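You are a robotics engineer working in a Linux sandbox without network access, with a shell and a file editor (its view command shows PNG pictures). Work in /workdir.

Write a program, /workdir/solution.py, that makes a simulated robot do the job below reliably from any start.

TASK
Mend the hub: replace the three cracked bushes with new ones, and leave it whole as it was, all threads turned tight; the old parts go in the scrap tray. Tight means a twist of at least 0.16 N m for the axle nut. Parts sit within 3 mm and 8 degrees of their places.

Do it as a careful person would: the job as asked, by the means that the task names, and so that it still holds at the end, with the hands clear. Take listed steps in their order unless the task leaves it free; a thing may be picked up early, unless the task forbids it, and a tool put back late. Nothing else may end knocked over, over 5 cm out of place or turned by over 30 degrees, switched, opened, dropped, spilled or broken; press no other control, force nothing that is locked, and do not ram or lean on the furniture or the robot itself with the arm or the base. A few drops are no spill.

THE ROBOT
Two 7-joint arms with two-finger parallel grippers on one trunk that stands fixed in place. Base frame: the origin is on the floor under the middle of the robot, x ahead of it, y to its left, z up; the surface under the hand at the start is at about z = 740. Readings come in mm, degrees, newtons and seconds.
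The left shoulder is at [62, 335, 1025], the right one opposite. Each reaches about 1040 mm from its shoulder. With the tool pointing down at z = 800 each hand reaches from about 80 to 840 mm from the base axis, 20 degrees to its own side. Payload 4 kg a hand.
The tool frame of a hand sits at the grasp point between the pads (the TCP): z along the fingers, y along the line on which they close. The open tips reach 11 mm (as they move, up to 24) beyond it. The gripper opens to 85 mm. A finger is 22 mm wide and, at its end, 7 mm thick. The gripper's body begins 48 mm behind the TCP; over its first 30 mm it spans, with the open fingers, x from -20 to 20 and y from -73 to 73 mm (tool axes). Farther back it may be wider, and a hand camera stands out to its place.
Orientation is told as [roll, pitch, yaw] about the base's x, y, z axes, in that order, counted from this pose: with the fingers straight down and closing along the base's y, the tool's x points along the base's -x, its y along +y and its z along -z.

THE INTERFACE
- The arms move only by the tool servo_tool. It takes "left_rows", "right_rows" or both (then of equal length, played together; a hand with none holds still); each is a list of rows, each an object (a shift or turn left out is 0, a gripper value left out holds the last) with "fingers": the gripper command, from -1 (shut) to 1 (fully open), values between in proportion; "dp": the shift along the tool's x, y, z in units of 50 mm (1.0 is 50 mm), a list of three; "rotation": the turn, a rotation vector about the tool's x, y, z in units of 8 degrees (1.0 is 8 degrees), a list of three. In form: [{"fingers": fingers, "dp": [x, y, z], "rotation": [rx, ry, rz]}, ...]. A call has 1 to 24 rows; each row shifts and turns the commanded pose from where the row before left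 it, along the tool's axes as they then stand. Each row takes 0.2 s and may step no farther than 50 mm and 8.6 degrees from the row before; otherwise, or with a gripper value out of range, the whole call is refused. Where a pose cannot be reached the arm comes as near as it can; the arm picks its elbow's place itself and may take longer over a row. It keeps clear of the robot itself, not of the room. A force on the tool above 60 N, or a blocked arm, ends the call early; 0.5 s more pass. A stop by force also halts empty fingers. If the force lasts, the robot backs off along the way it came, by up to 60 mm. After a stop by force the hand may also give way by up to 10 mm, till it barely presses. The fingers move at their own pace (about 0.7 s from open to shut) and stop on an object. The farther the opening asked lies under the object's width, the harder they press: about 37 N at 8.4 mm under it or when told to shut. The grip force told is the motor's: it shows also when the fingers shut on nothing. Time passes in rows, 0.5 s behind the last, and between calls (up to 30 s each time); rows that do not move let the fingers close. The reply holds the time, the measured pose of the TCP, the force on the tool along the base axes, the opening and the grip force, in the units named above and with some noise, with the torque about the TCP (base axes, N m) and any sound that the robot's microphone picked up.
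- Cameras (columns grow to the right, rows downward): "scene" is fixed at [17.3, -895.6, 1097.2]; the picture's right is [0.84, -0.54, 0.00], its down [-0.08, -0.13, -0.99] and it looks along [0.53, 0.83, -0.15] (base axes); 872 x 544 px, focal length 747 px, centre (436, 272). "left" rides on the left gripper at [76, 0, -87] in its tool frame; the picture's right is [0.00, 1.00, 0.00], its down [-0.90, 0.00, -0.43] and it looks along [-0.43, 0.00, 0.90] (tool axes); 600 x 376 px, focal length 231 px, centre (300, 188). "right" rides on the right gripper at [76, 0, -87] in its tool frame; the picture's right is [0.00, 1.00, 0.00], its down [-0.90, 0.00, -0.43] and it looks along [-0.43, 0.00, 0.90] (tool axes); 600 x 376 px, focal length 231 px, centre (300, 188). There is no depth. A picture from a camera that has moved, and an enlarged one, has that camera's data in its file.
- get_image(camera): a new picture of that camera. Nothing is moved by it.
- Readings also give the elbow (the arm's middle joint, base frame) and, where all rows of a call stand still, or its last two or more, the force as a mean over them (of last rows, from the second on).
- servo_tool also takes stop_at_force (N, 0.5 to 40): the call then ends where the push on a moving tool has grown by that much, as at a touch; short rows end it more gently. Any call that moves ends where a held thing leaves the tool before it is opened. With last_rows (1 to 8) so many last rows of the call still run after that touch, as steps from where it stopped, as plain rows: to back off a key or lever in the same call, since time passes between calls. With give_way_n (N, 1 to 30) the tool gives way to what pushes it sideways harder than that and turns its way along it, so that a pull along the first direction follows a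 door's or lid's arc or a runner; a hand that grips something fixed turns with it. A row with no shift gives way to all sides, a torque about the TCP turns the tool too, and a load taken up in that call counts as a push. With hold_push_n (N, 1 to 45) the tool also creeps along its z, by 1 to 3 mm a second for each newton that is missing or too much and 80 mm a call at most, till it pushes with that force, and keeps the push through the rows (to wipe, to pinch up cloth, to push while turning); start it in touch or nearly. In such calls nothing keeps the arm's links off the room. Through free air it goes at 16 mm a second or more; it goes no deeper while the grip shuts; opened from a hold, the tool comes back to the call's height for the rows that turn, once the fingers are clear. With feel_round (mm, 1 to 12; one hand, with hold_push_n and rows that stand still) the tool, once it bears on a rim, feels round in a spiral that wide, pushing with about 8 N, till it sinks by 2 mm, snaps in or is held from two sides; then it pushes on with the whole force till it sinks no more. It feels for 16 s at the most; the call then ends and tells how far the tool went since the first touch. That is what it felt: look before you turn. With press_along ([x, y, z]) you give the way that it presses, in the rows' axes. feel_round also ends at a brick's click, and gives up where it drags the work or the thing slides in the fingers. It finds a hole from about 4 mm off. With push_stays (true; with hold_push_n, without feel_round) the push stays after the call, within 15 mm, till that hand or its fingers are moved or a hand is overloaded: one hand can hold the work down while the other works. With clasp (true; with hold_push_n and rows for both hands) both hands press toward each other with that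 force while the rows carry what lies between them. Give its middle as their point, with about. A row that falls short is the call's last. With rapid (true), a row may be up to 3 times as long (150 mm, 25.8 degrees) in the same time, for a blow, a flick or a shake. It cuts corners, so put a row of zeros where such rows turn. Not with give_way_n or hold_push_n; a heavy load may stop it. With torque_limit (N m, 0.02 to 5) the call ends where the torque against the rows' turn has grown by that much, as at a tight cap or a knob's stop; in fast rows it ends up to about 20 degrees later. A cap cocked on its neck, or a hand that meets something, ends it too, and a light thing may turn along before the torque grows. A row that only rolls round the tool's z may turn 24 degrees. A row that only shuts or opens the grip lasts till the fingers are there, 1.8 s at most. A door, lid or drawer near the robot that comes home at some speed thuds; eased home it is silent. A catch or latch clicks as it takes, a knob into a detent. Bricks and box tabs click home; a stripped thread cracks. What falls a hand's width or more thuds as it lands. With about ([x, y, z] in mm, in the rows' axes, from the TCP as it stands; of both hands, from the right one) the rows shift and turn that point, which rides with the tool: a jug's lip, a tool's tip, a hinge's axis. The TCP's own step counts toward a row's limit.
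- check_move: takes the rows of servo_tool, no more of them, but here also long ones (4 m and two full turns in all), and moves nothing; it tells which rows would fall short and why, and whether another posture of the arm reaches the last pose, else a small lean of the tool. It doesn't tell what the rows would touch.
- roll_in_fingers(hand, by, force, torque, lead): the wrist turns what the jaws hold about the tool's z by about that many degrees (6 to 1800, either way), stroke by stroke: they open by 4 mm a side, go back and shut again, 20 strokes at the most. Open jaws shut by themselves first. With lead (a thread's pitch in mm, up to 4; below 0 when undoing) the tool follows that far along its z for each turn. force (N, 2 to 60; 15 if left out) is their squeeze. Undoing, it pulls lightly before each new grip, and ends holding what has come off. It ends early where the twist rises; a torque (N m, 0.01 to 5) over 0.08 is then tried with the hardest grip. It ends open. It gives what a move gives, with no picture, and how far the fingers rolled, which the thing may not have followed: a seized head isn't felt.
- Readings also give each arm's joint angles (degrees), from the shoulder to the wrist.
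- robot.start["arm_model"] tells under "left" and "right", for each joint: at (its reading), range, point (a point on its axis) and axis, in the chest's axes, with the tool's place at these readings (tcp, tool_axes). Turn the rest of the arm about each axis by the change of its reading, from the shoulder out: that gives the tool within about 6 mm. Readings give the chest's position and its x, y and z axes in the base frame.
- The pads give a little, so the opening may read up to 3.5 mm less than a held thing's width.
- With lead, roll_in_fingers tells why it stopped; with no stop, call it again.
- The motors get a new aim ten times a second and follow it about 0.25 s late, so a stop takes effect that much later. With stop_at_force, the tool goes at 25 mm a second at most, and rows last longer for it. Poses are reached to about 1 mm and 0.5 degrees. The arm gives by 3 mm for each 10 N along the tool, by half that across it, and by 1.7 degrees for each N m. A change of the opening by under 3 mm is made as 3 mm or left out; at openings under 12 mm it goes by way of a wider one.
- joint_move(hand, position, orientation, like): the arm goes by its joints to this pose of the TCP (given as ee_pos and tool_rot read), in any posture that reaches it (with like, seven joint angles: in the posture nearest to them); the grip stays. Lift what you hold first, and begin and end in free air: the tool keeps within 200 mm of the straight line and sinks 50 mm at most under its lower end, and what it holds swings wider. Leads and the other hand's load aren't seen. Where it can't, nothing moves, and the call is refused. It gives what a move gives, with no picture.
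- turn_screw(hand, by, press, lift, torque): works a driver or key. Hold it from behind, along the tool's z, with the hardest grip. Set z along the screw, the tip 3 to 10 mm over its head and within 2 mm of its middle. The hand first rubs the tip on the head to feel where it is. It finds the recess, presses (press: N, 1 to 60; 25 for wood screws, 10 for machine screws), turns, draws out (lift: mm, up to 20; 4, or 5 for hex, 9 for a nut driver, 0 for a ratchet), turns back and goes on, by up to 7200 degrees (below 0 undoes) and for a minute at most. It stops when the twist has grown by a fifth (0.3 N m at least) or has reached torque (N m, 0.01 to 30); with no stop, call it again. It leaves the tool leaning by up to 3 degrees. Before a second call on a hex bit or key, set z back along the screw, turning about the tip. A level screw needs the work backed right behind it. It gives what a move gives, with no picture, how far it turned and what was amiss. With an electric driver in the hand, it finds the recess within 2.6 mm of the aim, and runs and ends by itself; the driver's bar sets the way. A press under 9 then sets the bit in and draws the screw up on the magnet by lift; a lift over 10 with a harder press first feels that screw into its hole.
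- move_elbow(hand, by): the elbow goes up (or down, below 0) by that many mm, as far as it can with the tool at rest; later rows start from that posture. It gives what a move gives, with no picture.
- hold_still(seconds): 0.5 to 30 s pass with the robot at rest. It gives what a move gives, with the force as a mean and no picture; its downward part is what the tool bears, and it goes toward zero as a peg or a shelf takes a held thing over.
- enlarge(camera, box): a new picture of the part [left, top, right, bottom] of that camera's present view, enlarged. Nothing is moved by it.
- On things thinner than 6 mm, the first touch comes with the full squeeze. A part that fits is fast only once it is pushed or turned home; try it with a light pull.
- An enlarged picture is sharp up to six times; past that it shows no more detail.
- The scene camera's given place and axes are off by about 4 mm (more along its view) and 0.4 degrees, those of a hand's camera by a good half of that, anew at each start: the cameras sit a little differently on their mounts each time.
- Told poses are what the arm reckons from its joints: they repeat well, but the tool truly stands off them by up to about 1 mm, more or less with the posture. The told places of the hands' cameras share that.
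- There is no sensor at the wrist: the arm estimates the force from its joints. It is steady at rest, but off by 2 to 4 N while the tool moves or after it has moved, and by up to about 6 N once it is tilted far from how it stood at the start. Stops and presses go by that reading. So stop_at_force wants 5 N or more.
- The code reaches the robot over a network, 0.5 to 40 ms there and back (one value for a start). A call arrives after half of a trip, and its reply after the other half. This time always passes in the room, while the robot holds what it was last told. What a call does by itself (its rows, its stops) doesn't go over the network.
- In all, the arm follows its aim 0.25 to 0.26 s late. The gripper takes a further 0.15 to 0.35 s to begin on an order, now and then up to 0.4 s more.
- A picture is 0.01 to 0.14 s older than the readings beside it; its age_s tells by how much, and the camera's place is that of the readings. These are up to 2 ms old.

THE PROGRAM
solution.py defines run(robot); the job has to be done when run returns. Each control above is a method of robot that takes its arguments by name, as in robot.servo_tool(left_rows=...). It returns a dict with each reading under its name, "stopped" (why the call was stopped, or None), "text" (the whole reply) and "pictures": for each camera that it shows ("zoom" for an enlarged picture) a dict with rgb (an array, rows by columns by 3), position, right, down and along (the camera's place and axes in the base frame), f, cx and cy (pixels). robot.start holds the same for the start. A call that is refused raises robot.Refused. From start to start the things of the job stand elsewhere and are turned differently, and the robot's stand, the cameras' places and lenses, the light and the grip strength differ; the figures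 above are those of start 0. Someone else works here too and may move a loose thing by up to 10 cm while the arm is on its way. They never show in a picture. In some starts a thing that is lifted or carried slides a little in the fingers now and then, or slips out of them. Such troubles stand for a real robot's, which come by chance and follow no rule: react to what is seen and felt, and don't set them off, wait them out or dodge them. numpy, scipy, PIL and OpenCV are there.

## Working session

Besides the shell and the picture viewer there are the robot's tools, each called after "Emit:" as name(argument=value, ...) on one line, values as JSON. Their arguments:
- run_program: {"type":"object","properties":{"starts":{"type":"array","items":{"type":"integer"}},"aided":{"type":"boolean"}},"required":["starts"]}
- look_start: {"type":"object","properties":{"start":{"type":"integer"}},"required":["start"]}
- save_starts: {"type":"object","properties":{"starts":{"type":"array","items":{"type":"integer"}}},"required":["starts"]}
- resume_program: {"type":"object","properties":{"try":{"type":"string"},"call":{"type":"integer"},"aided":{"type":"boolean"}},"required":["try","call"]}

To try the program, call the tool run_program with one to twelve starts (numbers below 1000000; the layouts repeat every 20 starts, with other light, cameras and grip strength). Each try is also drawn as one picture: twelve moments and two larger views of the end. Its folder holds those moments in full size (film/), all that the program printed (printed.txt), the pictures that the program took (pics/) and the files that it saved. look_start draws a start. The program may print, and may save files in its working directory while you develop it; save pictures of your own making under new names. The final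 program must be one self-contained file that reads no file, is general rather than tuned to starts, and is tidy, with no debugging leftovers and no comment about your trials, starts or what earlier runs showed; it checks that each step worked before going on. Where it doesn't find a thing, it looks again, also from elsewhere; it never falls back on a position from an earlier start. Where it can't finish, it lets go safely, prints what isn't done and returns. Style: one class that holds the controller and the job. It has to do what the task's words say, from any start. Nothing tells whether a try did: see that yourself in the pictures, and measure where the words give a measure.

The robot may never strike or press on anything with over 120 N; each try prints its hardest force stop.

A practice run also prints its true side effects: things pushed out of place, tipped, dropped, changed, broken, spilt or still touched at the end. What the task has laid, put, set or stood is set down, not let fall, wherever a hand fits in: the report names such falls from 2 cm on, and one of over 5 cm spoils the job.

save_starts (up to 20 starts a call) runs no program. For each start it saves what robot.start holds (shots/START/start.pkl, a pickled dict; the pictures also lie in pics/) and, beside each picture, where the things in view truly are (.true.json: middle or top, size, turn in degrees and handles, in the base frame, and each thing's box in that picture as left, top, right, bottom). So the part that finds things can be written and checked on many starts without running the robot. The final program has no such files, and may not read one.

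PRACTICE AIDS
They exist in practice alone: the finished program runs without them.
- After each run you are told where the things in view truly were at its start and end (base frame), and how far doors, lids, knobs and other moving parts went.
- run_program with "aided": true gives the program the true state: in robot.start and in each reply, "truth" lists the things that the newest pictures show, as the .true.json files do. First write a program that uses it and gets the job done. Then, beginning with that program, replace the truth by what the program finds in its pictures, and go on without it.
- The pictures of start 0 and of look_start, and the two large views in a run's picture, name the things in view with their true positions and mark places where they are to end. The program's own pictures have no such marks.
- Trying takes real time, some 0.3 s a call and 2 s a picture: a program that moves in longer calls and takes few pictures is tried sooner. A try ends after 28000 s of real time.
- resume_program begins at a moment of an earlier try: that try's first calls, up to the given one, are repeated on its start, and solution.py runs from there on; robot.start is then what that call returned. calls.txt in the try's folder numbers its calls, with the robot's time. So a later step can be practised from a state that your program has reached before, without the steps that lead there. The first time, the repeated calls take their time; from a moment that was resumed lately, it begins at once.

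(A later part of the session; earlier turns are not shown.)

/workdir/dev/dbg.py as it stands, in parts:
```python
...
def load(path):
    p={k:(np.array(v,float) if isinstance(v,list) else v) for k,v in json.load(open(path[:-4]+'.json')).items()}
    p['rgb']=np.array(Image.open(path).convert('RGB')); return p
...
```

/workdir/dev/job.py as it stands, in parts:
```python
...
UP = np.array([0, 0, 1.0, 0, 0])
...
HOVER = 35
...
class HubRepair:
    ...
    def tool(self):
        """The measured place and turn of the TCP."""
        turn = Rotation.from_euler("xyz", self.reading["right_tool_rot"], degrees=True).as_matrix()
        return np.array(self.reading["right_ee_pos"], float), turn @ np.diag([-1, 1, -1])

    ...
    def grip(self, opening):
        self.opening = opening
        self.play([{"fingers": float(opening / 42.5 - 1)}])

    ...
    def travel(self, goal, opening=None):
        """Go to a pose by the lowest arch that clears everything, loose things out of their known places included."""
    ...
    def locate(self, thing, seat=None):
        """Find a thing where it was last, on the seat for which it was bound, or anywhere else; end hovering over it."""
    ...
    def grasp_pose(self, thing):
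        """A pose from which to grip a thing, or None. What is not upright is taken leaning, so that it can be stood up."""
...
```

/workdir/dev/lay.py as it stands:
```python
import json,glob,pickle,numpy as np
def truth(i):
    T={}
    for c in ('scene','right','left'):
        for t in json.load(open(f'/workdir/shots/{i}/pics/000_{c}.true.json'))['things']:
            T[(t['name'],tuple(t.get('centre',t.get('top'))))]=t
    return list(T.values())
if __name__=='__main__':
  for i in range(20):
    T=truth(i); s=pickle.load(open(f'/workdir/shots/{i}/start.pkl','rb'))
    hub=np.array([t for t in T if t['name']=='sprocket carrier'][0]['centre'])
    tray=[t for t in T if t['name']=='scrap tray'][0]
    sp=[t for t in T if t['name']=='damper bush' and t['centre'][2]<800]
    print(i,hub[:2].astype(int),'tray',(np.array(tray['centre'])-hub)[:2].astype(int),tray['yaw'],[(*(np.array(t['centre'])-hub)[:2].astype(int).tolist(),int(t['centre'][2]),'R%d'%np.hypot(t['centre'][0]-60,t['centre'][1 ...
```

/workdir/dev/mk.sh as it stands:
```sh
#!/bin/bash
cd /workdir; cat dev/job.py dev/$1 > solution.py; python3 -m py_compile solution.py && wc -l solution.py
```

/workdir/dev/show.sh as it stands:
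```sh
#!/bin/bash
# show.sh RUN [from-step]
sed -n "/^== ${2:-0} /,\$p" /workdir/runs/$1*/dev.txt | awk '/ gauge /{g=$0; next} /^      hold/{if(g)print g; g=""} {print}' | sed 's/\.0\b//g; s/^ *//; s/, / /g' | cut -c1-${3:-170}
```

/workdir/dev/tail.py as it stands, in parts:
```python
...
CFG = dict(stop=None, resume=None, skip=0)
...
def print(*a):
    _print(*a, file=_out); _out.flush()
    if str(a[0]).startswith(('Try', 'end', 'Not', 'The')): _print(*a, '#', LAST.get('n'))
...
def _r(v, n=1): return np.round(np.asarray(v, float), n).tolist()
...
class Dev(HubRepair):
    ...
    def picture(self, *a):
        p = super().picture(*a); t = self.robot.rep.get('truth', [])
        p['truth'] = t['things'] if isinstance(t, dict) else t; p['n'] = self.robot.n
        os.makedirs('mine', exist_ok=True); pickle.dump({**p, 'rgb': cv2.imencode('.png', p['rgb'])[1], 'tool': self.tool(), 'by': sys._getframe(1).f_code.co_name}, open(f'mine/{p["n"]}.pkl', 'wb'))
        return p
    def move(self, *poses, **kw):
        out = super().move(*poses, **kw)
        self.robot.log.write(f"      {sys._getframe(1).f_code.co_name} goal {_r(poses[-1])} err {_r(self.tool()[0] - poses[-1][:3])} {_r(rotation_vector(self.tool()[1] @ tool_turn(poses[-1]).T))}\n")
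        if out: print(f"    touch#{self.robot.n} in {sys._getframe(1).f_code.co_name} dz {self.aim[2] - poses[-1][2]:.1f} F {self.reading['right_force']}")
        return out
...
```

```bash
cd /workdir; dev/show.sh 023 8 200 | cut -c1-250 | head -120
```

```text
== 8 scrap cracked bush 1 call 112 t 213.1 real 208
fit#114 look_at bush [632.1 -116.2 824.2] d [-0.3 -0.3 -0.8] yaw 0 tilt 0 score 0.79 | true-err [0.1 -0.2 -0.8] tyaw -90 ttilt 0
fit#122 tray_stands tray [507.2 32.5 767] d [-3.8 2.6 0] yaw -38.4 tilt 0 score 0.66 | true-err [0.2 0.5 0] tyaw -38 ttilt 0
fit#124 gauge bush [479.3 55.7 804] d [-0 0 0] yaw -89.7 tilt 0.3 score 0.86 | true-err [0.3 0.7 -2] tyaw -180 ttilt 0
hold [-0.2 0 26.2] pitch -0.1 -> [-1.1 -0.9 26.7] pitch -0.2
touch#127 in set_down dz 4.5 F [0.3 -2.2 -0.7]
fit#131 look_at bush [479 54.5 769] d [0.2 -0.9 0] yaw -90.3 tilt 0 score 0.84 | true-err [0 0.5 0] tyaw 180 ttilt 0
== 9 scrap cracked bush 2 call 131 t 235.2 real 226
fit#134 look_at bush [574.1 -115.4 824] d [-0.4 0.5 -1] yaw 0 tilt 0 score 0.67 | true-err [0.1 0.6 -1] tyaw -90 ttilt 0
fit#142 tray_stands tray [508.1 32 767] d [0.8 -0.5 0] yaw -38.6 tilt 0 score 0.59 | true-err [1.1 -0 0] tyaw -38 ttilt 0
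fit#144 gauge bush [536.7 11.1 804.5] d [0 0 0] yaw 14.4 tilt 0 score 0.84 | true-err [-0.3 1.1 -1.5] tyaw -76 ttilt 0
hold [0.6 0 26.3] pitch 0.3 -> [0.7 -0.9 26.9] pitch 0.3
touch#147 in set_down dz 4.3 F [0.5 -0.8 -0.4]
fit#151 look_at bush [536.7 8.3 769] d [0.4 -0.3 0] yaw 14.9 tilt 0 score 0.84 | true-err [0.7 0.3 0] tyaw -75 ttilt 0
== 10 scrap cracked bush 3 call 151 t 255.5 real 242
fit#153 look_at bush [632.5 -173.4 824.9] d [0.1 0.4 -0.1] yaw 0 tilt 0 score 0.77 | true-err [0.5 0.6 -0.1] tyaw -90 ttilt 0
fit#161 tray_stands tray [508 32.9 767] d [-0 0.9 0] yaw -39 tilt 0 score 0.60 | true-err [0 0.9 0] tyaw -38 ttilt 0
fit#163 gauge bush [508.6 33.1 803.5] d [0 0 0] yaw -0.1 tilt 0.4 score 0.84 | true-err [-0.4 1.1 -1.5] tyaw -90 ttilt 1
hold [-0.2 -0 26.6] pitch 0 -> [-0.4 -1.1 27.4] pitch 0.1
fit#170 look_at bush [508.6 33 769] d [0.3 -0.5 0] yaw -0.1 tilt 0 score 0.82 | true-err [0.6 0 0] tyaw -90 ttilt 0
== 11 fit new bush 1 call 170 t 276.5 real 258
fit#174 look_at bush [721.3 -178 765] d [-0.9 0.2 0] yaw 0 tilt 0 score 0.87 | true-err [0.3 0 0] tyaw -160 ttilt 0
fit#183 gauge bush [632.6 -115.6 852.8] d [-0 -0 -0] yaw -90.4 tilt 0.7 score 0.90 | true-err [-0.4 -0.6 -1.2] tyaw 110 ttilt 1
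hold [0.4 -0 26.2] pitch -0.2 -> [-0.1 0.3 27.5] pitch -0.4
fit#190 look_at bush [632.3 -116 823.9] d [-0.1 0.1 -1.1] yaw -89.9 tilt 0 score 0.92 | true-err [0.3 -0 -1.1] tyaw 111 ttilt 0
== 12 fit new bush 2 call 190 t 304.1 real 277
fit#194 look_at bush [632.9 151.9 753] d [-0.7 2 0] yaw 0 tilt 0 score 0.75 | true-err [-0.1 -0.1 0] tyaw 74 ttilt 0
fit#206 gauge bush [575.3 -116.1 849.2] d [0 0 0] yaw -150.1 tilt 2.7 score 0.82 | true-err [1.3 -1.1 -0.8] tyaw -77 ttilt 3
hold [2.3 0 29.3] pitch -16 -> [3.4 0.5 33.4] pitch -18.6
touch#209 in insert dz 15.1 F [-0.2 -1.7 -2.1]
fit#214 look_at bush [575 -116.9 823.9] d [-0.2 0.5 -1.1] yaw -151 tilt 0 score 0.86 | true-err [1 -0.9 -1.1] tyaw -78 ttilt 0
== 13 fit new bush 3 call 214 t 357.8 real 328
fit#218 look_at bush [692.9 162.5 754] d [-0.1 2.2 0] yaw -269.9 tilt 90 score 0.87 | true-err [0.9 0.5 0] tyaw 0 ttilt 90
Trying to fit new bush 3: the fingers missed the new bush
fit#225 look_at bush [688.4 157.9 754] d [-4.5 -4.7 0] yaw 83.8 tilt 90 score 0.12 | true-err [-5.6 -35.1 0] tyaw -7 ttilt 90
fit#228 find_tray tray [509.1 30.5 767] d [-1.7 4.1 0] yaw -38.6 tilt 0 score 0.96 | true-err [1.1 -1.5 0] tyaw -38 ttilt 0
spot#229 bush [([396 -357 754] 90 0.64 0.05) ([443 -329 766] 90 0.53 0.04) ([392 -367 754] 90 0.53 0.04) ([408 -348 754] 90 0.64 0.07) ([425 -343 766] 90 0.54 0.04) ([551 -313 766] 90 0.37 0.21)]
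spot#230 bush [([605 -341 793] 90 0.49 0) ([672 -328 793] 90 0.51 0.01) ([675 -274 793] 90 0.46 0.22) ([715 -289 766] 90 0.41 0.22) ([603 -334 793] 90 0.44 0.01) ([589 -288 793] 90 0.34 0.21)]
spot#231 bush [([506 -14 770] 90 0.64 0.38) ([519 -25 770] 90 0.64 0.39) ([517 -86 766] 90 0.44 0.24) ([548 -91 778] 90 0.42 0.04) ([547 -58 766] 90 0.49 0.23) ([519 -25 770] 90 0.64 0.41)]
spot#232 bush [([630 -172 839] 0 0.68 0.03) ([690 -204 766] 90 0.57 0.21) ([663 -88 778] 90 0.49 0.04) ([649 -91 840] 90 0.47 0.04) ([666 -267 793] 90 0.49 0.23) ([690 -199 766] 90 0.53 0.2)]
spot#233 bush [([474 15 770] 90 0.66 0.49) ([494 -0 770] 90 0.62 0.48) ([509 -12 770] 90 0.65 0.44) ([508 -11 770] 90 0.65 0.43) ([407 67 754] 90 0.6 0.05) ([514 102 766] 90 0.45 0.57)]
spot#234 bush [([690 169 753] 0 0.53 0.04) ([576 51 766] 90 0.42 0.57) ([693 191 754] 90 0.55 0.03) ([582 -0 766] 90 0.36 0.23) ([582 -0 766] 90 0.36 0.23) ([667 105 766] 90 0.32 0.25)]
fit#236 look_at bush [631.6 -172.9 833.1] d [1.5 -1 -5.9] yaw 0 tilt 0 score 0.17 | true-err [-0.4 -56.9 8.1] tyaw 111 ttilt 0
fit#239 look_at bush [391.8 -363.7 754] d [-4.4 -7 0] yaw -247.6 tilt 90 score 0.10 | true-err [-182.2 -189.7 -71] tyaw -90 ttilt 0
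fit#241 look_at bush [400.8 60.5 754] d [-6 -6.5 0] yaw 35.9 tilt 90 score 0.08 | true-err [-78.2 5.5 -15] tyaw 180 ttilt 0
spot#243 bush [([490 -296 765] 0 0.61 -0.01) ([547 -312 766] 90 0.37 0.22) ([527 -284 766] 90 0.42 0.17) ([547 -297 766] 90 0.35 0.22) ([547 -312 766] 90 0.37 0.21) ([574 -297 793] 90 0.35 0.22)]
spot#244 bush [([672 -327 793] 90 0.56 0.02) ([682 -270 793] 90 0.46 0.23) ([605 -342 793] 90 0.47 0.01) ([716 -292 766] 90 0.5 0.23) ([672 -328 793] 90 0.55 0.01) ([650 -313 793] 90 0.41 0.01)]
spot#245 bush [([517 -103 766] 90 0.49 0.23) ([517 -112 766] 90 0.48 0.23) ([398 -182 754] 90 0.67 0.07) ([462 -10 766] 90 0.48 0.56) ([517 -87 766] 90 0.46 0.23) ([543 -203 778] 90 0.53 0.02)]
spot#246 bush [([637 -83 840] 90 0.53 0.23) ([691 -112 766] 90 0.51 0.21) ([690 -102 766] 90 0.52 0.22) ([691 -94 766] 90 0.52 0.21) ([692 -83 766] 90 0.44 0.21) ([678 -100 778] 90 0.44 0.2)]
spot#247 bush [([507 114 766] 90 0.6 0.26) ([512 74 770] 90 0.62 0.45) ([400 236 754] 90 0.56 0.04) ([461 -10 766] 90 0.49 0.53) ([579 48 766] 90 0.48 0.45) ([501 82 770] 90 0.58 0.45)]
spot#248 bush [([580 49 766] 90 0.43 0.52) ([579 4 766] 90 0.47 0.22) ([579 4 766] 90 0.47 0.23) ([678 148 754] 90 0.39 0.02) ([692 148 754] 90 0.38 0.04) ([579 62 766] 90 0.34 0.25)]
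fit#250 look_at bush [396 -180.4 754] d [-2.2 1.1 0] yaw -230.9 tilt 90 score 0.10 | true-err [-178 -6.4 -71] tyaw -90 ttilt 0
fit#252 look_at bush [494.3 -306 765] d [4.5 -9.6 0] yaw 0 tilt 0 score 0.53 | true-err [-79.7 -132 -60] tyaw -90 ttilt 0
fit#255 look_at bush [390.3 229.1 754] d [-9.8 -6.7 0] yaw 46.8 tilt 90 score 0.06 | true-err [-88.7 174.1 -15] tyaw 180 ttilt 0
spot#258 bush [([408 -519 754] 90 0.64 0.08) ([394 -529 754] 90 0.66 0.05) ([416 -513 754] 90 0.6 0.08) ([420 -510 754] 90 0.58 0.07) ([441 -499 754] 90 0.49 0.05) ([481 -339 766] 90 0.37 0.2)]
spot#259 bush [([669 -316 793] 90 0.47 0.02) ([632 -378 793] 90 0.45 0) ([639 -378 793] 90 0.41 0) ([674 -347 793] 90 0.41 0.01) ([631 -299 793] 90 0.43 0.02) ([658 -369 793] 90 0.31 0.01)]
spot#260 bush [([396 -102 754] 90 0.69 0.04) ([517 -172 766] 90 0.5 0.22) ([409 -103 754] 90 0.58 0.04) ([428 -118 766] 90 0.6 0.05) ([517 -202 766] 90 0.46 0.23) ([570 -207 840] 90 0.44 0.04)]
spot#261 bush [([630 -185 839] 0 0.57 0.03) ([661 -211 778] 90 0.51 0.33) ([642 -63 766] 90 0.47 0.02) ([639 -213 778] 90 0.48 0.24) ([641 -182 840] 90 0.52 0.04) ([625 -248 766] 90 0.46 0.24)]
spot#262 bush [([414 36 754] 90 0.53 0.31) ([419 25 766] 90 0.52 0.33) ([505 50 770] 90 0.47 0.27) ([471 74 770] 90 0.43 0.29) ([533 28 770] 90 0.44 0.27) ([491 3 770] 90 0.37 0.53)]
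spot#263 bush [([690 164 753] 0 0.57 0.03) ([694 190 754] 90 0.64 0.03) ([598 31 766] 90 0.44 0.35) ([729 59 766] 90 0.32 0) ([667 40 766] 90 0.34 0.25) ([599 23 766] 90 0.39 0.28)]
fit#265 look_at bush [394.4 -100.3 754] d [-1.4 1.5 0] yaw 47.1 tilt 90 score 0.06 | true-err [-113.6 -133.3 -15] tyaw -90 ttilt 0
fit#268 look_at bush [394.9 -536.4 754] d [1 -7.1 0] yaw -244.3 tilt 90 score 0.05 | true-err [-179.1 -362.4 -71] tyaw -90 ttilt 0
fit#272 look_at bush [693.8 191.8 754] d [0.2 1.7 0] yaw 79.5 tilt 90 score 0.41 | true-err [-0.2 -1.2 0] tyaw -7 ttilt 90
spot#275 bush [([396 -338 754] 90 0.58 0.05) ([394 -353 754] 90 0.62 0.06) ([401 -329 754] 90 0.54 0.05) ([417 -306 754] 90 0.49 0.06) ([412 -324 754] 90 0.48 0.05) ([443 -315 766] 90 0.36 0.05)]
spot#276 bush [([718 -292 766] 90 0.4 0.22) ([673 -327 793] 90 0.41 0.01) ([589 -289 793] 90 0.37 0.21) ([718 -292 766] 90 0.4 0.22) ([606 -345 793] 90 0.37 0) ([601 -351 793] 90 0.35 0)]
spot#277 bush [([517 -91 766] 90 0.48 0.23) ([547 -231 766] 90 0.44 0.26) ([475 -180 766] 90 0.6 0.18) ([551 -58 766] 90 0.46 0.23) ([548 -91 778] 90 0.37 0.03) ([546 -199 778] 90 0.36 0.03)]
spot#278 bush [([631 -172 839] 0 0.69 0.03) ([664 -88 778] 90 0.48 0.03) ([661 -231 766] 90 0.48 0.25) ([650 -91 840] 90 0.45 0.04) ([671 -98 778] 90 0.41 0.03) ([668 -199 778] 90 0.41 0.03)]
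spot#279 bush [([504 -8 770] 90 0.7 0.47) ([469 15 770] 90 0.64 0.42) ([494 0 770] 90 0.67 0.48) ([458 24 770] 90 0.64 0.42) ([451 30 770] 90 0.63 0.43) ([464 -7 766] 90 0.54 0.41)]
spot#280 bush [([609 46 766] 90 0.44 0.22) ([577 51 766] 90 0.44 0.58) ([582 6 766] 90 0.4 0.23) ([598 40 766] 90 0.39 0.26) ([595 48 766] 90 0.36 0.27) ([574 29 770] 90 0.38 0.33)]
fit#282 look_at bush [629.5 -171.3 834.9] d [-1.1 0.6 -4.1] yaw 0 tilt 0 score 0.07 | true-err [-2.5 -55.3 9.9] tyaw 111 ttilt 0
fit#286 look_at bush [379.1 -352.1 754] d [-14.4 1 0] yaw -187.2 tilt 90 score 0.39 | true-err [-194.9 -178.1 -71] tyaw -90 ttilt 0
spot#289 bush [([550 -313 766] 90 0.35 0.21) ([589 -287 793] 90 0.46 0.22) ([506 -328 766] 90 0.35 0.21) ([548 -301 766] 90 0.35 0.21) ([547 -320 766] 90 0.32 0.21)]
spot#290 bush [([592 -283 793] 90 0.49 0.21) ([716 -289 766] 90 0.49 0.22) ([672 -319 793] 90 0.39 0.01) ([680 -281 793] 90 0.49 0.22) ([712 -282 766] 90 0.48 0.22) ([720 -297 766] 90 0.42 0.22)]
spot#291 bush [([522 -27 770] 90 0.65 0.41) ([517 -91 766] 90 0.47 0.24) ([548 -91 778] 90 0.43 0.03) ([550 -58 766] 90 0.44 0.26) ([547 -231 766] 90 0.42 0.26) ([557 -89 840] 90 0.39 0.03)]
spot#292 bush [([631 -171 839] 0 0.68 0.02) ([691 -202 766] 90 0.49 0.21) ([657 -82 778] 90 0.46 0.03) ([648 -89 840] 90 0.48 0.03) ([656 -82 778] 90 0.46 0.03) ([678 -106 778] 90 0.42 0.04)]
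spot#293 bush [([476 10 770] 90 0.64 0.45) ([475 21 770] 90 0.5 0.42) ([481 7 770] 90 0.59 0.47) ([393 52 754] 90 0.57 0.02) ([508 112 766] 90 0.48 0.54) ([454 -1 766] 90 0.48 0.31)]
spot#294 bush [([690 170 753] 0 0.54 0.03) ([577 48 766] 90 0.44 0.48) ([582 4 766] 90 0.35 0.24) ([574 68 766] 90 0.44 0.27) ([667 54 766] 90 0.32 0.24) ([694 191 754] 90 0.94 0.04)]
fit#297 look_at bush [694 192.4 754] d [0.4 1.3 0] yaw 83.4 tilt 90 score 0.64 | true-err [0 -0.6 0] tyaw -7 ttilt 90
Trying to fit new bush 3: there is no room to grasp the new bush
fit#299 look_at bush [694.1 192.4 754] d [0.1 0 0] yaw 83.3 tilt 90 score 0.64 | true-err [0.1 -0.6 0] tyaw -7 ttilt 90
Trying to fit new bush 3: there is no room to grasp the new bush
fit#301 look_at bush [693.8 192.7 754] d [-0.3 0.3 0] yaw 83.3 tilt 90 score 0.64 | true-err [-0.2 -0.3 0] tyaw -7 ttilt 90
Trying to fit new bush 3: there is no room to grasp the new bush
fit#303 look_at bush [693.9 192.7 754] d [0.1 -0 0] yaw 83.3 tilt 90 score 0.66 | true-err [-0.1 -0.3 0] tyaw -7 ttilt 90
Trying to fit new bush 3: there is no room to grasp the new bush
fit#305 look_at bush [693.7 192.5 754] d [-0.1 -0.2 0] yaw 83.5 tilt 90 score 0.67 | true-err [-0.3 -0.5 0] tyaw -7 ttilt 90
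Trying to fit new bush 3: there is no room to grasp the new bush
== 14 withdraw call 305 t 472.8 real 422
Not done: fit new bush 3; put the carrier back; put the collar back; put the washer back; tighten the nut; see cracked bush 1 in the tray; see cracked bush 2 in the tray; see cracked bush 3 in the tra
end call 307 t 478.1 real 424
```

View /workdir/runs/023_start15/film.png

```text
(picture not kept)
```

```bash
cd /workdir; awk '/^215 /,/^226 /' runs/023*/trace.txt | cut -c1-250; cat dev/ov.py; dev/show.sh 023 0 200 | head -75 | cut -c1-200
```

```text
215 servo_tool 20 [] t 362.6 p [600.1, -5.3, 850.1] r [0.1, -15.4, -157.6] F [0.6, -1.8, -2.0] w 40.5 J [26, 72, -26, 21, 21, 104, -13]  
216 servo_tool 20 [] t 367.3 p [690.5, 146.0, 816.5] r [0.6, -29.8, 90.0] F [1.0, -2.4, -2.7] w 40.5 J [22, 75, -28, 28, 0, 66, -116]  
      settle goal [693.0, 146.9, 820.9, -269.9, -30.0] err [-2.5, -0.9, -4.4] [-0.2, 0.5, 0.2]
217 servo_tool 1 [] t 368.2 p [691.6, 146.7, 803.3] r [-0.1, -29.8, 90.4] F [0.0, -1.2, -1.8] w 40.5 J [21, 76, -27, 29, 0, 63, -115]  
      settle goal [693.0, 146.9, 805.5, -269.9, -30.0] err [-1.4, -0.2, -2.2] [-0.2, -0.1, 0.2]
219 servo_tool 1 [] t 369.2 p [691.9, 149.0, 804.4] r [-0.1, -29.8, 90.4] F [1.8, -2.3, -1.0] w 40.5 J [22, 76, -27, 28, 0, 64, -115]  
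      settle goal [693.0, 149.1, 805.5, -269.9, -30.0] err [-1.1, -0.1, -1.1] [-0.2, -0.1, 0.2]
220 servo_tool 6 [('stop_at_force', 8)] t 371.0 p [692.2, 149.6, 775.9] r [-0.1, -29.8, 90.3] F [0.0, -2.3, -0.2] w 40.5 J [22, 78, -27, 28, -1, 62, -114]  
      reach_for goal [693.0, 149.1, 776.5, -269.9, -30.0] err [-0.8, 0.5, -0.6] [-0.2, -0.1, 0.1]
221 servo_tool 3 [('stop_at_force', 6)] t 372.1 p [692.6, 149.3, 769.9] r [-0.1, -29.8, 90.4] F [1.0, -3.0, -0.4] w 40.5 J [22, 78, -27, 28, -1, 61, -114]  
      reach_for goal [693.0, 149.1, 770.5, -269.9, -30.0] err [-0.4, 0.2, -0.6] [-0.2, -0.1, 0.2]
222 servo_tool 1 [] t 373.4 p [693.1, 148.8, 770.0] r [0.0, -30.3, 90.3] F [0.5, -2.7, -2.4] w 0.0 J [21, 79, -27, 29, -1, 61, -113]  
223 servo_tool 1 [] t 374.7 p [693.1, 148.8, 770.0] r [0.0, -30.3, 90.3] F [0.1, -2.7, -2.3] w 40.0 J [21, 79, -27, 29, -1, 61, -113]  
224 servo_tool 2 [] t 375.6 p [692.5, 149.4, 806.3] r [0.0, -29.8, 89.8] F [1.3, -1.5, -2.6] w 40.0 J [22, 76, -26, 28, -1, 64, -116]  
      settle goal [693.0, 149.1, 805.5, -269.9, -30.0] err [-0.5, 0.3, 0.8] [-0.2, 0.0, -0.3]
226 servo_tool 1 [] t 377.1 p [692.8, 149.4, 815.5] r [0.0, -29.9, 90.3] F [1.4, -1.7, -1.7] w 85.3 J [22, 76, -26, 27, -1, 66, -115]  
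"""ov.py RUN n1 n2 ... : overlays of the last fit of these pictures -> v/a.png"""
import sys,glob,pickle,cv2,numpy as np,os
import job,dbg
def mine(run,n):
    p=pickle.load(open(glob.glob(f'/workdir/runs/{run}*/mine/{n}.pkl')[0],'rb')); p['rgb']=cv2.imdecode(p['rgb'],1); return p
if __name__=='__main__':
    if os.path.exists('/workdir/v/a.png'): os.remove('/workdir/v/a.png')
    run=sys.argv[1]; f=glob.glob(f'/workdir/runs/{run}*/fits.pkl')
    fits={x[0]:x for x in pickle.load(open(f[0],'rb')).get('fits',[])} if f else {}
    ims=[]
    for n in map(int,sys.argv[2:]):
        p=mine(run,n); im=p['rgb'].copy()
        if n in fits:
            _,by,name,(a,A,s),_=fits[n]; im=dbg.overlay(p,getattr(job,name.upper()),a,A,text=f'{n} {by} {s:.2f}')
        else: cv2.putText(im,str(n),(4,16),0,0.55,(255,255,0),2)
        ims.append(im)
    dbg.sheet(ims,3 if len(ims)!=4 else 2,600 if len(ims)<7 else 500)
== 0 find the things call 0 t 0 real 0
fit#4 find_hub board [579.1 -145.6 746] d [79.1 -45.6 0] yaw 0.1 tilt 0 score 0.90 | true-err [1.1 -0.6 -4] tyaw -90 ttilt 0
spot#4 carrier [([604 -145 844] 0 0.85 0.02)]
fit#6 find_tray tray [511 29.9 767] d [0.2 -4.2 0] yaw -39.2 tilt 0 score 0.92 | true-err [4 -2.1 0] tyaw -38 ttilt 0
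spot#7 bush [([393 -360 754] 90 0.66 0.04) ([406 -351 754] 90 0.64 0.06) ([403 -353 754] 90 0.65 0.05) ([428 -342 766] 90 0.56 0.04) ([444 -326 766] 90 0.52 0.05) ([434 -332 766] 90 0.48 0.05)]
spot#8 bush [([680 -331 766] 90 0.33 0.24) ([705 -372 766] 90 0.32 0.23) ([639 -337 766] 90 0.36 0.23) ([704 -370 766] 90 0.34 0.23)]
spot#9 bush [([506 -10 770] 90 0.63 0.45) ([522 -27 770] 90 0.62 0.4) ([521 -27 770] 90 0.62 0.39) ([518 -85 766] 90 0.41 0.24) ([542 -11 770] 90 0.43 0.51) ([476 -181 766] 90 0.42 0.18)]
spot#10 bush [([722 -178 765] 0 0.98 0.02) ([732 -154 766] 90 0.47 0.18) ([691 -206 766] 90 0.48 0.21) ([578 -127 861] 90 0.46 0.02) ([664 -59 766] 90 0.36 0.26) ([664 -231 766] 90 0.39 0.22)]
spot#11 bush [([506 -10 770] 90 0.64 0.49) ([488 5 770] 90 0.61 0.46) ([505 -9 770] 90 0.64 0.44) ([478 12 770] 90 0.59 0.48) ([412 68 754] 90 0.6 0.04) ([397 78 754] 90 0.56 0.04)]
spot#12 bush [([634 150 753] 0 0.92 0.03) ([693 160 754] 90 0.89 0.04) ([636 168 754] 90 0.56 0.03) ([660 154 754] 90 0.48 0.02) ([607 153 754] 90 0.49 -0.01) ([577 50 766] 90 0.4 0.59)]
== 1 measure the axle call 12 t 16 real 14
fit#15 calibrate nut [602.9 -146.2 893.8] d [-1.2 -1.3 0] yaw -0.2 tilt 0 score 0.90 | true-err [-0.1 -1.2 -0.2] tyaw -90 ttilt 0
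fit#15 calibrate nut [603 -146 893.2] d [0.1 0.3 -0.6] yaw -0.4 tilt 0 score 0.91 | true-err [-0 -1 -0.8] tyaw -90 ttilt 0
fit#17 calibrate nut [604.8 -144.7 893.8] d [0.6 0.3 0] yaw -0.4 tilt 0 score 0.97 | true-err [1.8 0.3 -0.2] tyaw -90 ttilt 0
fit#17 calibrate nut [604.8 -144.7 893.7] d [-0 0 -0] yaw -0.4 tilt 0 score 0.97 | true-err [1.8 0.3 -0.3] tyaw -90 ttilt 0
fit#19 calibrate nut [602.5 -143.8 893.8] d [-1.6 1.1 0] yaw 0.4 tilt 0 score 0.91 | true-err [-0.5 1.2 -0.2] tyaw -90 ttilt 0
fit#19 calibrate nut [602.6 -143.9 893.6] d [0.1 -0.1 -0.2] yaw 0.3 tilt 0 score 0.91 | true-err [-0.4 1.1 -0.4] tyaw -90 ttilt 0
mount [-1.28 -0.22 -0.26] hub [603.45 -144.84 844]
== 2 undo the nut call 19 t 29.4 real 20
fit#21 look_at nut [603.6 -145.1 893.3] d [0.1 -0.2 -0.5] yaw -0.5 tilt 0 score 0.94 | true-err [0.6 -0.1 -0.7] tyaw -90 ttilt 0
== 3 lay the nut aside call 42 t 128.1 real 139
fit#45 gauge nut [460.5 -256.3 791.3] d [0 0 0] yaw -16.4 tilt 3.4 score 0.81 | true-err [2.5 -0.3 -2.7] tyaw 134 ttilt 1
hold [-0.2 -0 24] pitch -0.3 -> [-2.8 0.4 25.9] pitch 2.8
touch#48 in set_down dz 3.4 F [-0.2 -2.8 0.1]
fit#52 look_at nut [455.8 -254.8 757.8] d [-2.1 0.8 0] yaw -16.7 tilt 0 score 1.04 | true-err [0.8 0.2 -0.2] tyaw 134 ttilt 0
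== 4 lay the washer aside call 52 t 138.7 real 147
fit#55 look_at washer [604.1 -144.9 885.3] d [0.7 -0 -0.7] yaw 0 tilt 0 score 0.87 | true-err [1.1 0.1 -0.7] tyaw -90 ttilt 0
fit#63 gauge washer [484.7 -311.5 790.9] d [-0.1 0 0.1] yaw -29.9 tilt 0.3 score 0.91 | true-err [0.7 -0.5 -1.1] tyaw -120 ttilt 0
hold [-0.1 0 19.7] pitch 0.1 -> [-0.2 0.8 20] pitch 0.5
touch#66 in set_down dz 5.8 F [0.5 -0.1 -0.3]
fit#70 look_at washer [483.8 -312.9 754] d [-0.5 0 0] yaw -29.9 tilt 0 score 1.02 | true-err [0.8 0.1 0] tyaw -120 ttilt 0
== 5 lay the collar aside call 70 t 160.4 real 166
fit#74 look_at collar [603.9 -145.1 875.6] d [0.4 -0.3 -0.4] yaw 0 tilt 0 score 0.77 | true-err [0.9 -0.1 -0.4] tyaw -90 ttilt 0
fit#84 gauge collar [529.4 -267.8 794.8] d [0 -0 0] yaw -225.2 tilt 0.7 score 0.90 | true-err [0.4 1.2 -1.2] tyaw 45 ttilt 0
hold [0.4 0 20.1] pitch 0 -> [-0.3 -1.1 20.9] pitch -0.7
touch#87 in set_down dz 4.7 F [0.2 -1.7 -0.2]
fit#91 look_at collar [529.2 -269.6 760] d [0 -0.7 0] yaw -225.2 tilt 0 score 0.98 | true-err [0.2 0.4 0] tyaw 45 ttilt 0
== 6 take the carrier off call 91 t 187.8 real 185
fit#93 look_at carrier [603.8 -144.7 843.6] d [0.3 0.1 -0.4] yaw 0 tilt 0 score 0.83 | true-err [0.8 0.3 -0.4] tyaw -90 ttilt 0
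fit#95 look_at carrier [603.7 -144.7 843.6] d [-0.1 0 -0] yaw 0 tilt 0 score 0.82 | true-err [0.7 0.3 -0.4] tyaw -90 ttilt 0
fit#103 gauge carrier [640.3 -337.1 811.1] d [0 0 -0] yaw 0 tilt 0.3 score 0.76 | true-err [0.3 -0.1 -0.9] tyaw -90 ttilt 0
hold [-0 -0 30.9] pitch 0.2 -> [0.3 -1 31.3] pitch 0.4
touch#106 in set_down dz 5.1 F [1.5 -2 -5.2]
fit#110 look_at carrier [639 -338.6 776] d [0 -0.1 0] yaw -0 tilt 0 score 0.90 | true-err [0 0.4 0] tyaw -90 ttilt 0
== 7 inspect the bushes call 110 t 208.9 real 205
== 8 scrap cracked bush 1 call 112 t 213.1 real 208
fit#114 look_at bush [632.1 -116.2 824.2] d [-0.3 -0.3 -0.8] yaw 0 tilt 0 score 0.79 | true-err [0.1 -0.2 -0.8] tyaw -90 ttilt 0
fit#122 tray_stands tray [507.2 32.5 767] d [-3.8 2.6 0] yaw -38.4 tilt 0 score 0.66 | true-err [0.2 0.5 0] tyaw -38 ttilt 0
fit#124 gauge bush [479.3 55.7 804] d [-0 0 0] yaw -89.7 tilt 0.3 score 0.86 | true-err [0.3 0.7 -2] tyaw -180 ttilt 0
hold [-0.2 0 26.2] pitch -0.1 -> [-1.1 -0.9 26.7] pitch -0.2
touch#127 in set_down dz 4.5 F [0.3 -2.2 -0.7]
fit#131 look_at bush [479 54.5 769] d [0.2 -0.9 0] yaw -90.3 tilt 0 score 0.84 | true-err [0 0.5 0] tyaw 180 ttilt 0
== 9 scrap cracked bush 2 call 131 t 235.2 real 226
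fit#134 look_at bush [574.1 -115.4 824] d [-0.4 0.5 -1] yaw 0 tilt 0 score 0.67 | true-err [0.1 0.6 -1] tyaw -90 ttilt 0
fit#142 tray_stands tray [508.1 32 767] d [0.8 -0.5 0] yaw -38.6 tilt 0 score 0.59 | true-err [1.1 -0 0] tyaw -38 ttilt 0
fit#144 gauge bush [536.7 11.1 804.5] d [0 0 0] yaw 14.4 tilt 0 score 0.84 | true-err [-0.3 1.1 -1.5] tyaw -76 ttilt 0
hold [0.6 0 26.3] pitch 0.3 -> [0.7 -0.9 26.9] pitch 0.3
touch#147 in set_down dz 4.3 F [0.5 -0.8 -0.4]
fit#151 look_at bush [536.7 8.3 769] d [0.4 -0.3 0] yaw 14.9 tilt 0 score 0.84 | true-err [0.7 0.3 0] tyaw -75 ttilt 0
== 10 scrap cracked bush 3 call 151 t 255.5 real 242
fit#153 look_at bush [632.5 -173.4 824.9] d [0.1 0.4 -0.1] yaw 0 tilt 0 score 0.77 | true-err [0.5 0.6 -0.1] tyaw -90 ttilt 0
fit#161 tray_stands tray [508 32.9 767] d [-0 0.9 0] yaw -39 tilt 0 score 0.60 | true-err [0 0.9 0] tyaw -38 ttilt 0
fit#163 gauge bush [508.6 33.1 803.5] d [0 0 0] yaw -0.1 tilt 0.4 score 0.84 | true-err [-0.4 1.1 -1.5] tyaw -90 ttilt 1
hold [-0.2 -0 26.6] pitch 0 -> [-0.4 -1.1 27.4] pitch 0.1
fit#170 look_at bush [508.6 33 769] d [0.3 -0.5 0] yaw -0.1 tilt 0 score 0.82 | true-err [0.6 0 0] tyaw -90 ttilt 0
== 11 fit new bush 1 call 170 t 276.5 real 258
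fit#174 look_at bush [721.3 -178 765] d [-0.9 0.2 0] yaw 0 tilt 0 score 0.87 | true-err [0.3 0 0] tyaw -160 ttilt 0
fit#183 gauge bush [632.6 -115.6 852.8] d [-0 -0 -0] yaw -90.4 tilt 0.7 score 0.90 | true-err [-0.4 -0.6 -1.2] tyaw 110 ttilt 1
hold [0.4 -0 26.2] pitch -0.2 -> [-0.1 0.3 27.5] pitch -0.4
fit#190 look_at bush [632.3 -116 823.9] d [-0.1 0.1 -1.1] yaw -89.9 tilt 0 score 0.92 | true-err [0.3 -0 -1.1] tyaw 111 ttilt 0
== 12 fit new bush 2 call 190 t 304.1 real 277
fit#194 look_at bush [632.9 151.9 753] d [-0.7 2 0] yaw 0 tilt 0 score 0.75 | true-err [-0.1 -0.1 0] tyaw 74 ttilt 0
fit#206 gauge bush [575.3 -116.1 849.2] d [0 0 0] yaw -150.1 tilt 2.7 score 0.82 | true-err [1.3 -1.1 -0.8] tyaw -77 ttilt 3
hold [2.3 0 29.3] pitch -16 -> [3.4 0.5 33.4] pitch -18.6
touch#209 in insert dz 15.1 F [-0.2 -1.7 -2.1]
```

```bash
cd /workdir/dev; python3 ov.py 023 218 225 297 194 236 122
```

```text
(no output)
```

View /workdir/v/a.png

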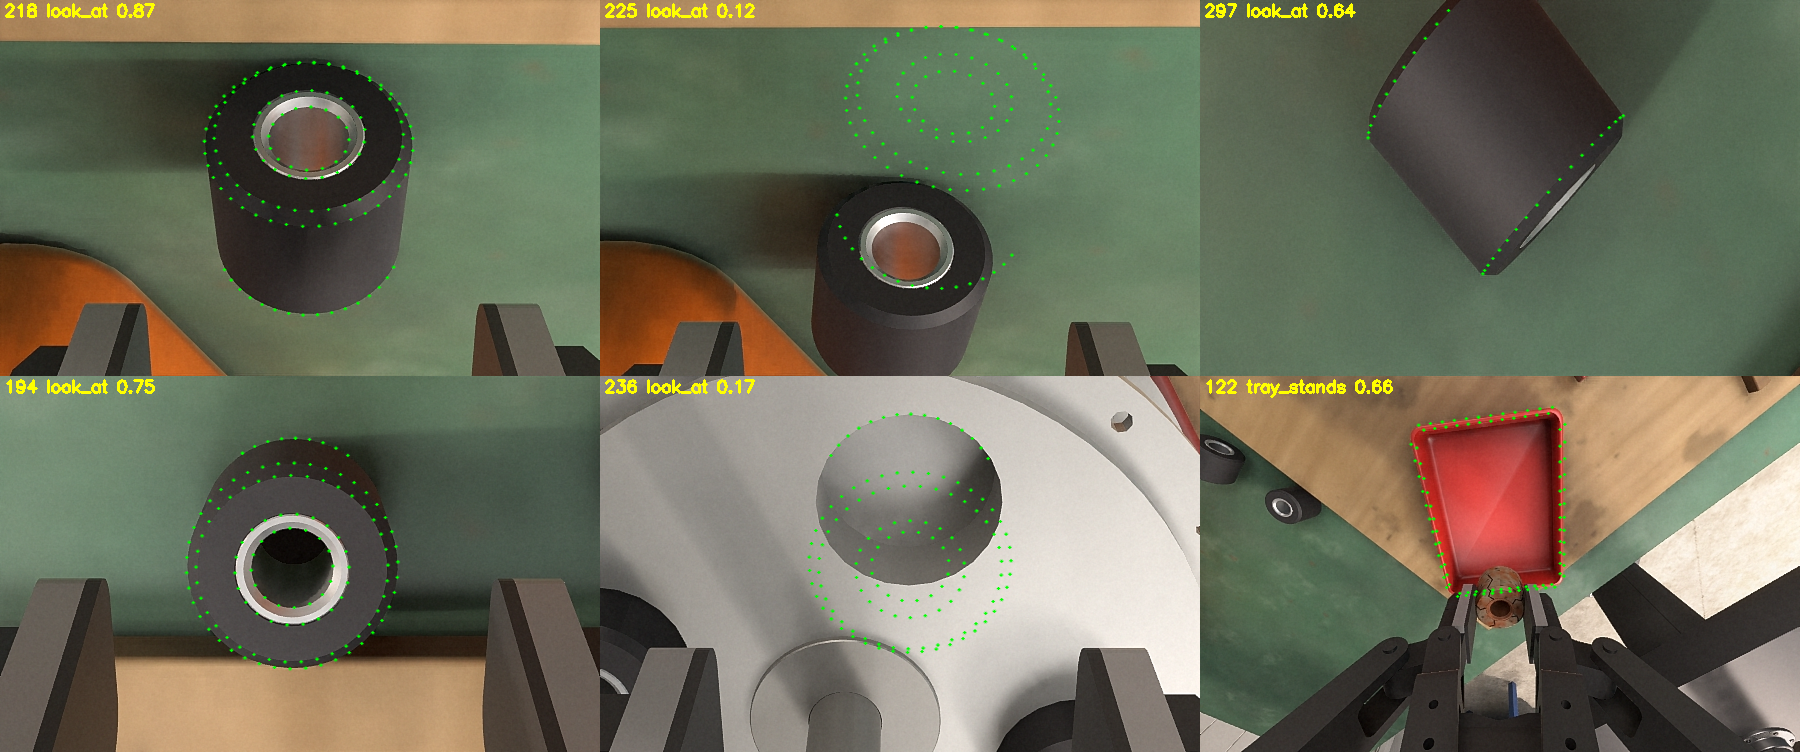

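```bash
cd /workdir/dev; cat > cfg.py <<'E'
def extra(job):
    thing=job.spares[2]
    def tr(tag):
        p=job.picture(thing.place,45); print('>>',tag,job.reading['t'],_r(job.tool()[0]),job.reading['right_width'],[(t['centre'],t['yaw']) for t in p['truth'] if 'damper' in t['name'] and t['centre'][1]>100])
    job.locate(thing); tr('hover')
    pose=job.grasp_pose(thing)
    job.travel(pose+HOVER*UP); tr('hover2')
    for h in (25,15,6,0):
        job.move(pose+h*UP,step=5,stop_at_force=8); tr(h)
    job.grip(33); tr('33')
    job.grip(0); tr('shut')
    job.move(pose+HOVER*UP); tr('up')
CFG.update(resume='/workdir/runs/023_start15/state13.pkl',stop=13,extra=extra)
E
./mk.sh tail.py; python3 lay.py 2>/dev/null | head -5; python3 - <<'E'
import json,glob
for s in range(20):
    seen={}
    for f in glob.glob(f'/workdir/shots/{s}/**/*.true.json',recursive=True):
        d=json.load(open(f)); d=d['things'] if isinstance(d,dict) else d
        for t in d: seen[t['name']]=t
    if s==0: print(list(seen))
    b=seen.get('rear hub board'); 
    print(s,[(n,[round(a-c) for a,c in zip(t.get('centre',[0,0,0]),b['centre'] if b else (0,0,0))],t.get('yaw'),t.get('size')) for n,t in seen.items() if not any(k in n for k in ('bush','hub board','axle','washer','carrier','scrap')) and n!='rear hub'])
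E
```

```text
1111 solution.py
0 [ 453 -195] tray [-75 188] -89.0 [(34, 265, 765, 'R585'), (7, 169, 765, 'R502'), (106, -62, 765, 'R504')] [ 357. -290. 1149.] [ 454.   70. 1093.] [0.0, 0.0, 1024.8]
1 [ 453 -145] tray [-120  195] -90.0 [(20, 218, 765, 'R577'), (-8, 276, 765, 'R600'), (-111, 44, 765, 'R363')] [ 374. -267. 1138.] [ 458.   46. 1165.] [-0.2, 0.1, 1024.7]
2 [ 503 -145] tray [-95 150] -7.0 [(11, 306, 753, 'R668'), (68, 223, 765, 'R653'), (53, 121, 765, 'R582')] [ 400. -227. 1110.] [ 365.   91. 1164.] [0.1, 0.2, 1024.6]
3 [453 -95] tray [-120  195] -90.0 [(104, -9, 765, 'R545'), (3, 254, 765, 'R629'), (-10, 121, 765, 'R522')] [ 405. -216. 1143.] [ 367.   85. 1160.] [0.3, -0.0, 1024.8]
4 [553 -95] tray [-120  195] -90.0 [(100, 207, 765, 'R739'), (110, 153, 765, 'R717'), (120, -29, 765, 'R646')] [ 423. -178. 1144.] [ 435.  148. 1117.] [0.0, -0.1, 1024.9]
['damper bush', 'sprocket carrier', 'axle collar', 'thick washer', 'axle nut', 'cracked bush', 'scrap', 'scrap tray', 'rear hub', 'rear hub board']
0 []
1 [('rear hub leaflet', [282, 37, 123], -91.0, [420.0, 193.0, 265.0])]
2 []
3 []
4 []
5 [('blue work shirt', [140, 515, 38], None, None)]
6 [('blue work shirt', [90, 538, 38], None, None), ('orange washing basket', [67, 530, 32], -91.0, [230.0, 300.0, 85.0])]
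7 [('rear hub leaflet', [314, 58, 123], -96.0, [420.0, 193.0, 265.0]), ('blue work shirt', [232, 492, 38], None, None), ('orange washing basket', [211, 479, 32], -79.0, [230.0, 300.0, 85.0])]
8 []
9 []
10 [('rear hub leaflet', [316, 74, 123], -92.0, [420.0, 193.0, 265.0])]
11 []
12 []
13 [('rear hub leaflet', [294, 10, 123], -91.0, [420.0, 193.0, 265.0])]
14 []
15 []
16 [('blue work shirt', [95, 523, 38], None, None), ('orange washing basket', [75, 511, 32], -79.0, [230.0, 300.0, 85.0])]
17 []
18 [('blue work shirt', [609, 397, 788], None, None)]
19 []
```

Emit:
resume_program(try="023_start15", call=214, aided=true)

```text
start 15: the program ran to its end; ended at 377 s after 21 calls; force stops 0; side effects: none; picture: runs/024_start15/film.png
truly, at the start (base frame, mm): damper bush middle [692.0, 162.0, 754.0], turned 0.0 degrees; damper bush middle [721.0, -178.0, 765.0], turned -160.0 degrees; damper bush middle [633.0, 152.0, 753.0], turned 74.0 degrees; sprocket carrier middle [603.0, -145.0, 844.0], turned -90.0 degrees; axle collar middle [603.0, -145.0, 876.0], turned -90.0 degrees; thick washer middle [603.0, -145.0, 886.0], turned -90.0 degrees; axle nut middle [603.0, -145.0, 894.0], turned -90.0 degrees; scrap top [507.0, 32.0, 756.0], turned -38.0 degrees; scrap tray middle [507.0, 32.0, 767.0], turned -38.0 degrees
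truly, at the end (base frame, mm): damper bush middle [694.0, 193.0, 754.0], turned -7.0 degrees; damper bush middle [632.0, -116.0, 825.0], turned 111.0 degrees; damper bush middle [574.0, -116.0, 825.0], turned -78.0 degrees; damper bush middle [574.0, -174.0, 825.0], turned -90.0 degrees; sprocket carrier middle [639.0, -339.0, 776.0], turned -90.0 degrees; axle collar middle [529.0, -270.0, 760.0], turned 45.0 degrees; thick washer middle [483.0, -313.0, 754.0], turned -120.0 degrees; axle nut middle [455.0, -255.0, 758.0], turned 134.0 degrees; cracked bush middle [508.0, 33.0, 769.0], turned -90.0 degrees; cracked bush middle [479.0, 55.0, 769.0], turned 180.0 degrees; cracked bush middle [536.0, 8.0, 769.0], turned -75.0 degrees; scrap top [508.0, 32.0, 756.0], turned -38.0 degrees; scrap tray middle [508.0, 32.0, 767.0], turned -38.0 degrees; orange washing basket middle [830.0, 349.0, 782.0], turned -69.0 degrees; blue work shirt middle [848.0, 365.0, 788.0], its own corners (two of the hem, then the upper outer ends) [[807.0, 450.0, 748.0], [870.0, 362.0, 746.0], [698.0, 392.0, 756.0], [879.0, 451.0, 745.0]], the middle of its top edge [858.0, 249.0, 748.0], 12% lying open; rear hub leaflet middle [872.0, -59.0, 873.0], turned -93.0 degrees
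end call 235 t 376.8 real 12 # 235
```

```bash
cd /workdir; grep ">>" runs/024*/dev.txt | cut -c1-250
```

```text
>> hover 368.1 [691.7, 147.3, 803.5] 40.5 [([692.0, 162.0, 754.0], 0.0)]
>> hover2 369.1 [692.6, 148.1, 804.2] 40.5 [([692.0, 162.0, 754.0], 0.0)]
>> 25 370.0 [692.7, 148.3, 794.3] 40.5 [([694.0, 193.0, 754.0], -7.0)]
>> 15 371.0 [692.4, 148.9, 784.4] 40.5 [([694.0, 193.0, 754.0], -7.0)]
>> 6 371.9 [692.2, 148.7, 776.2] 40.5 [([694.0, 193.0, 754.0], -7.0)]
>> 0 372.8 [692.3, 148.7, 769.6] 40.5 [([694.0, 193.0, 754.0], -7.0)]
>> 33 373.9 [692.3, 148.6, 769.6] 33.2 [([694.0, 193.0, 754.0], -7.0)]
>> shut 375.3 [692.3, 148.7, 769.6] 0.0 [([694.0, 193.0, 754.0], -7.0)]
>> up 376.8 [692.8, 148.7, 804.4] 0.0 [([694.0, 193.0, 754.0], -7.0)]
```

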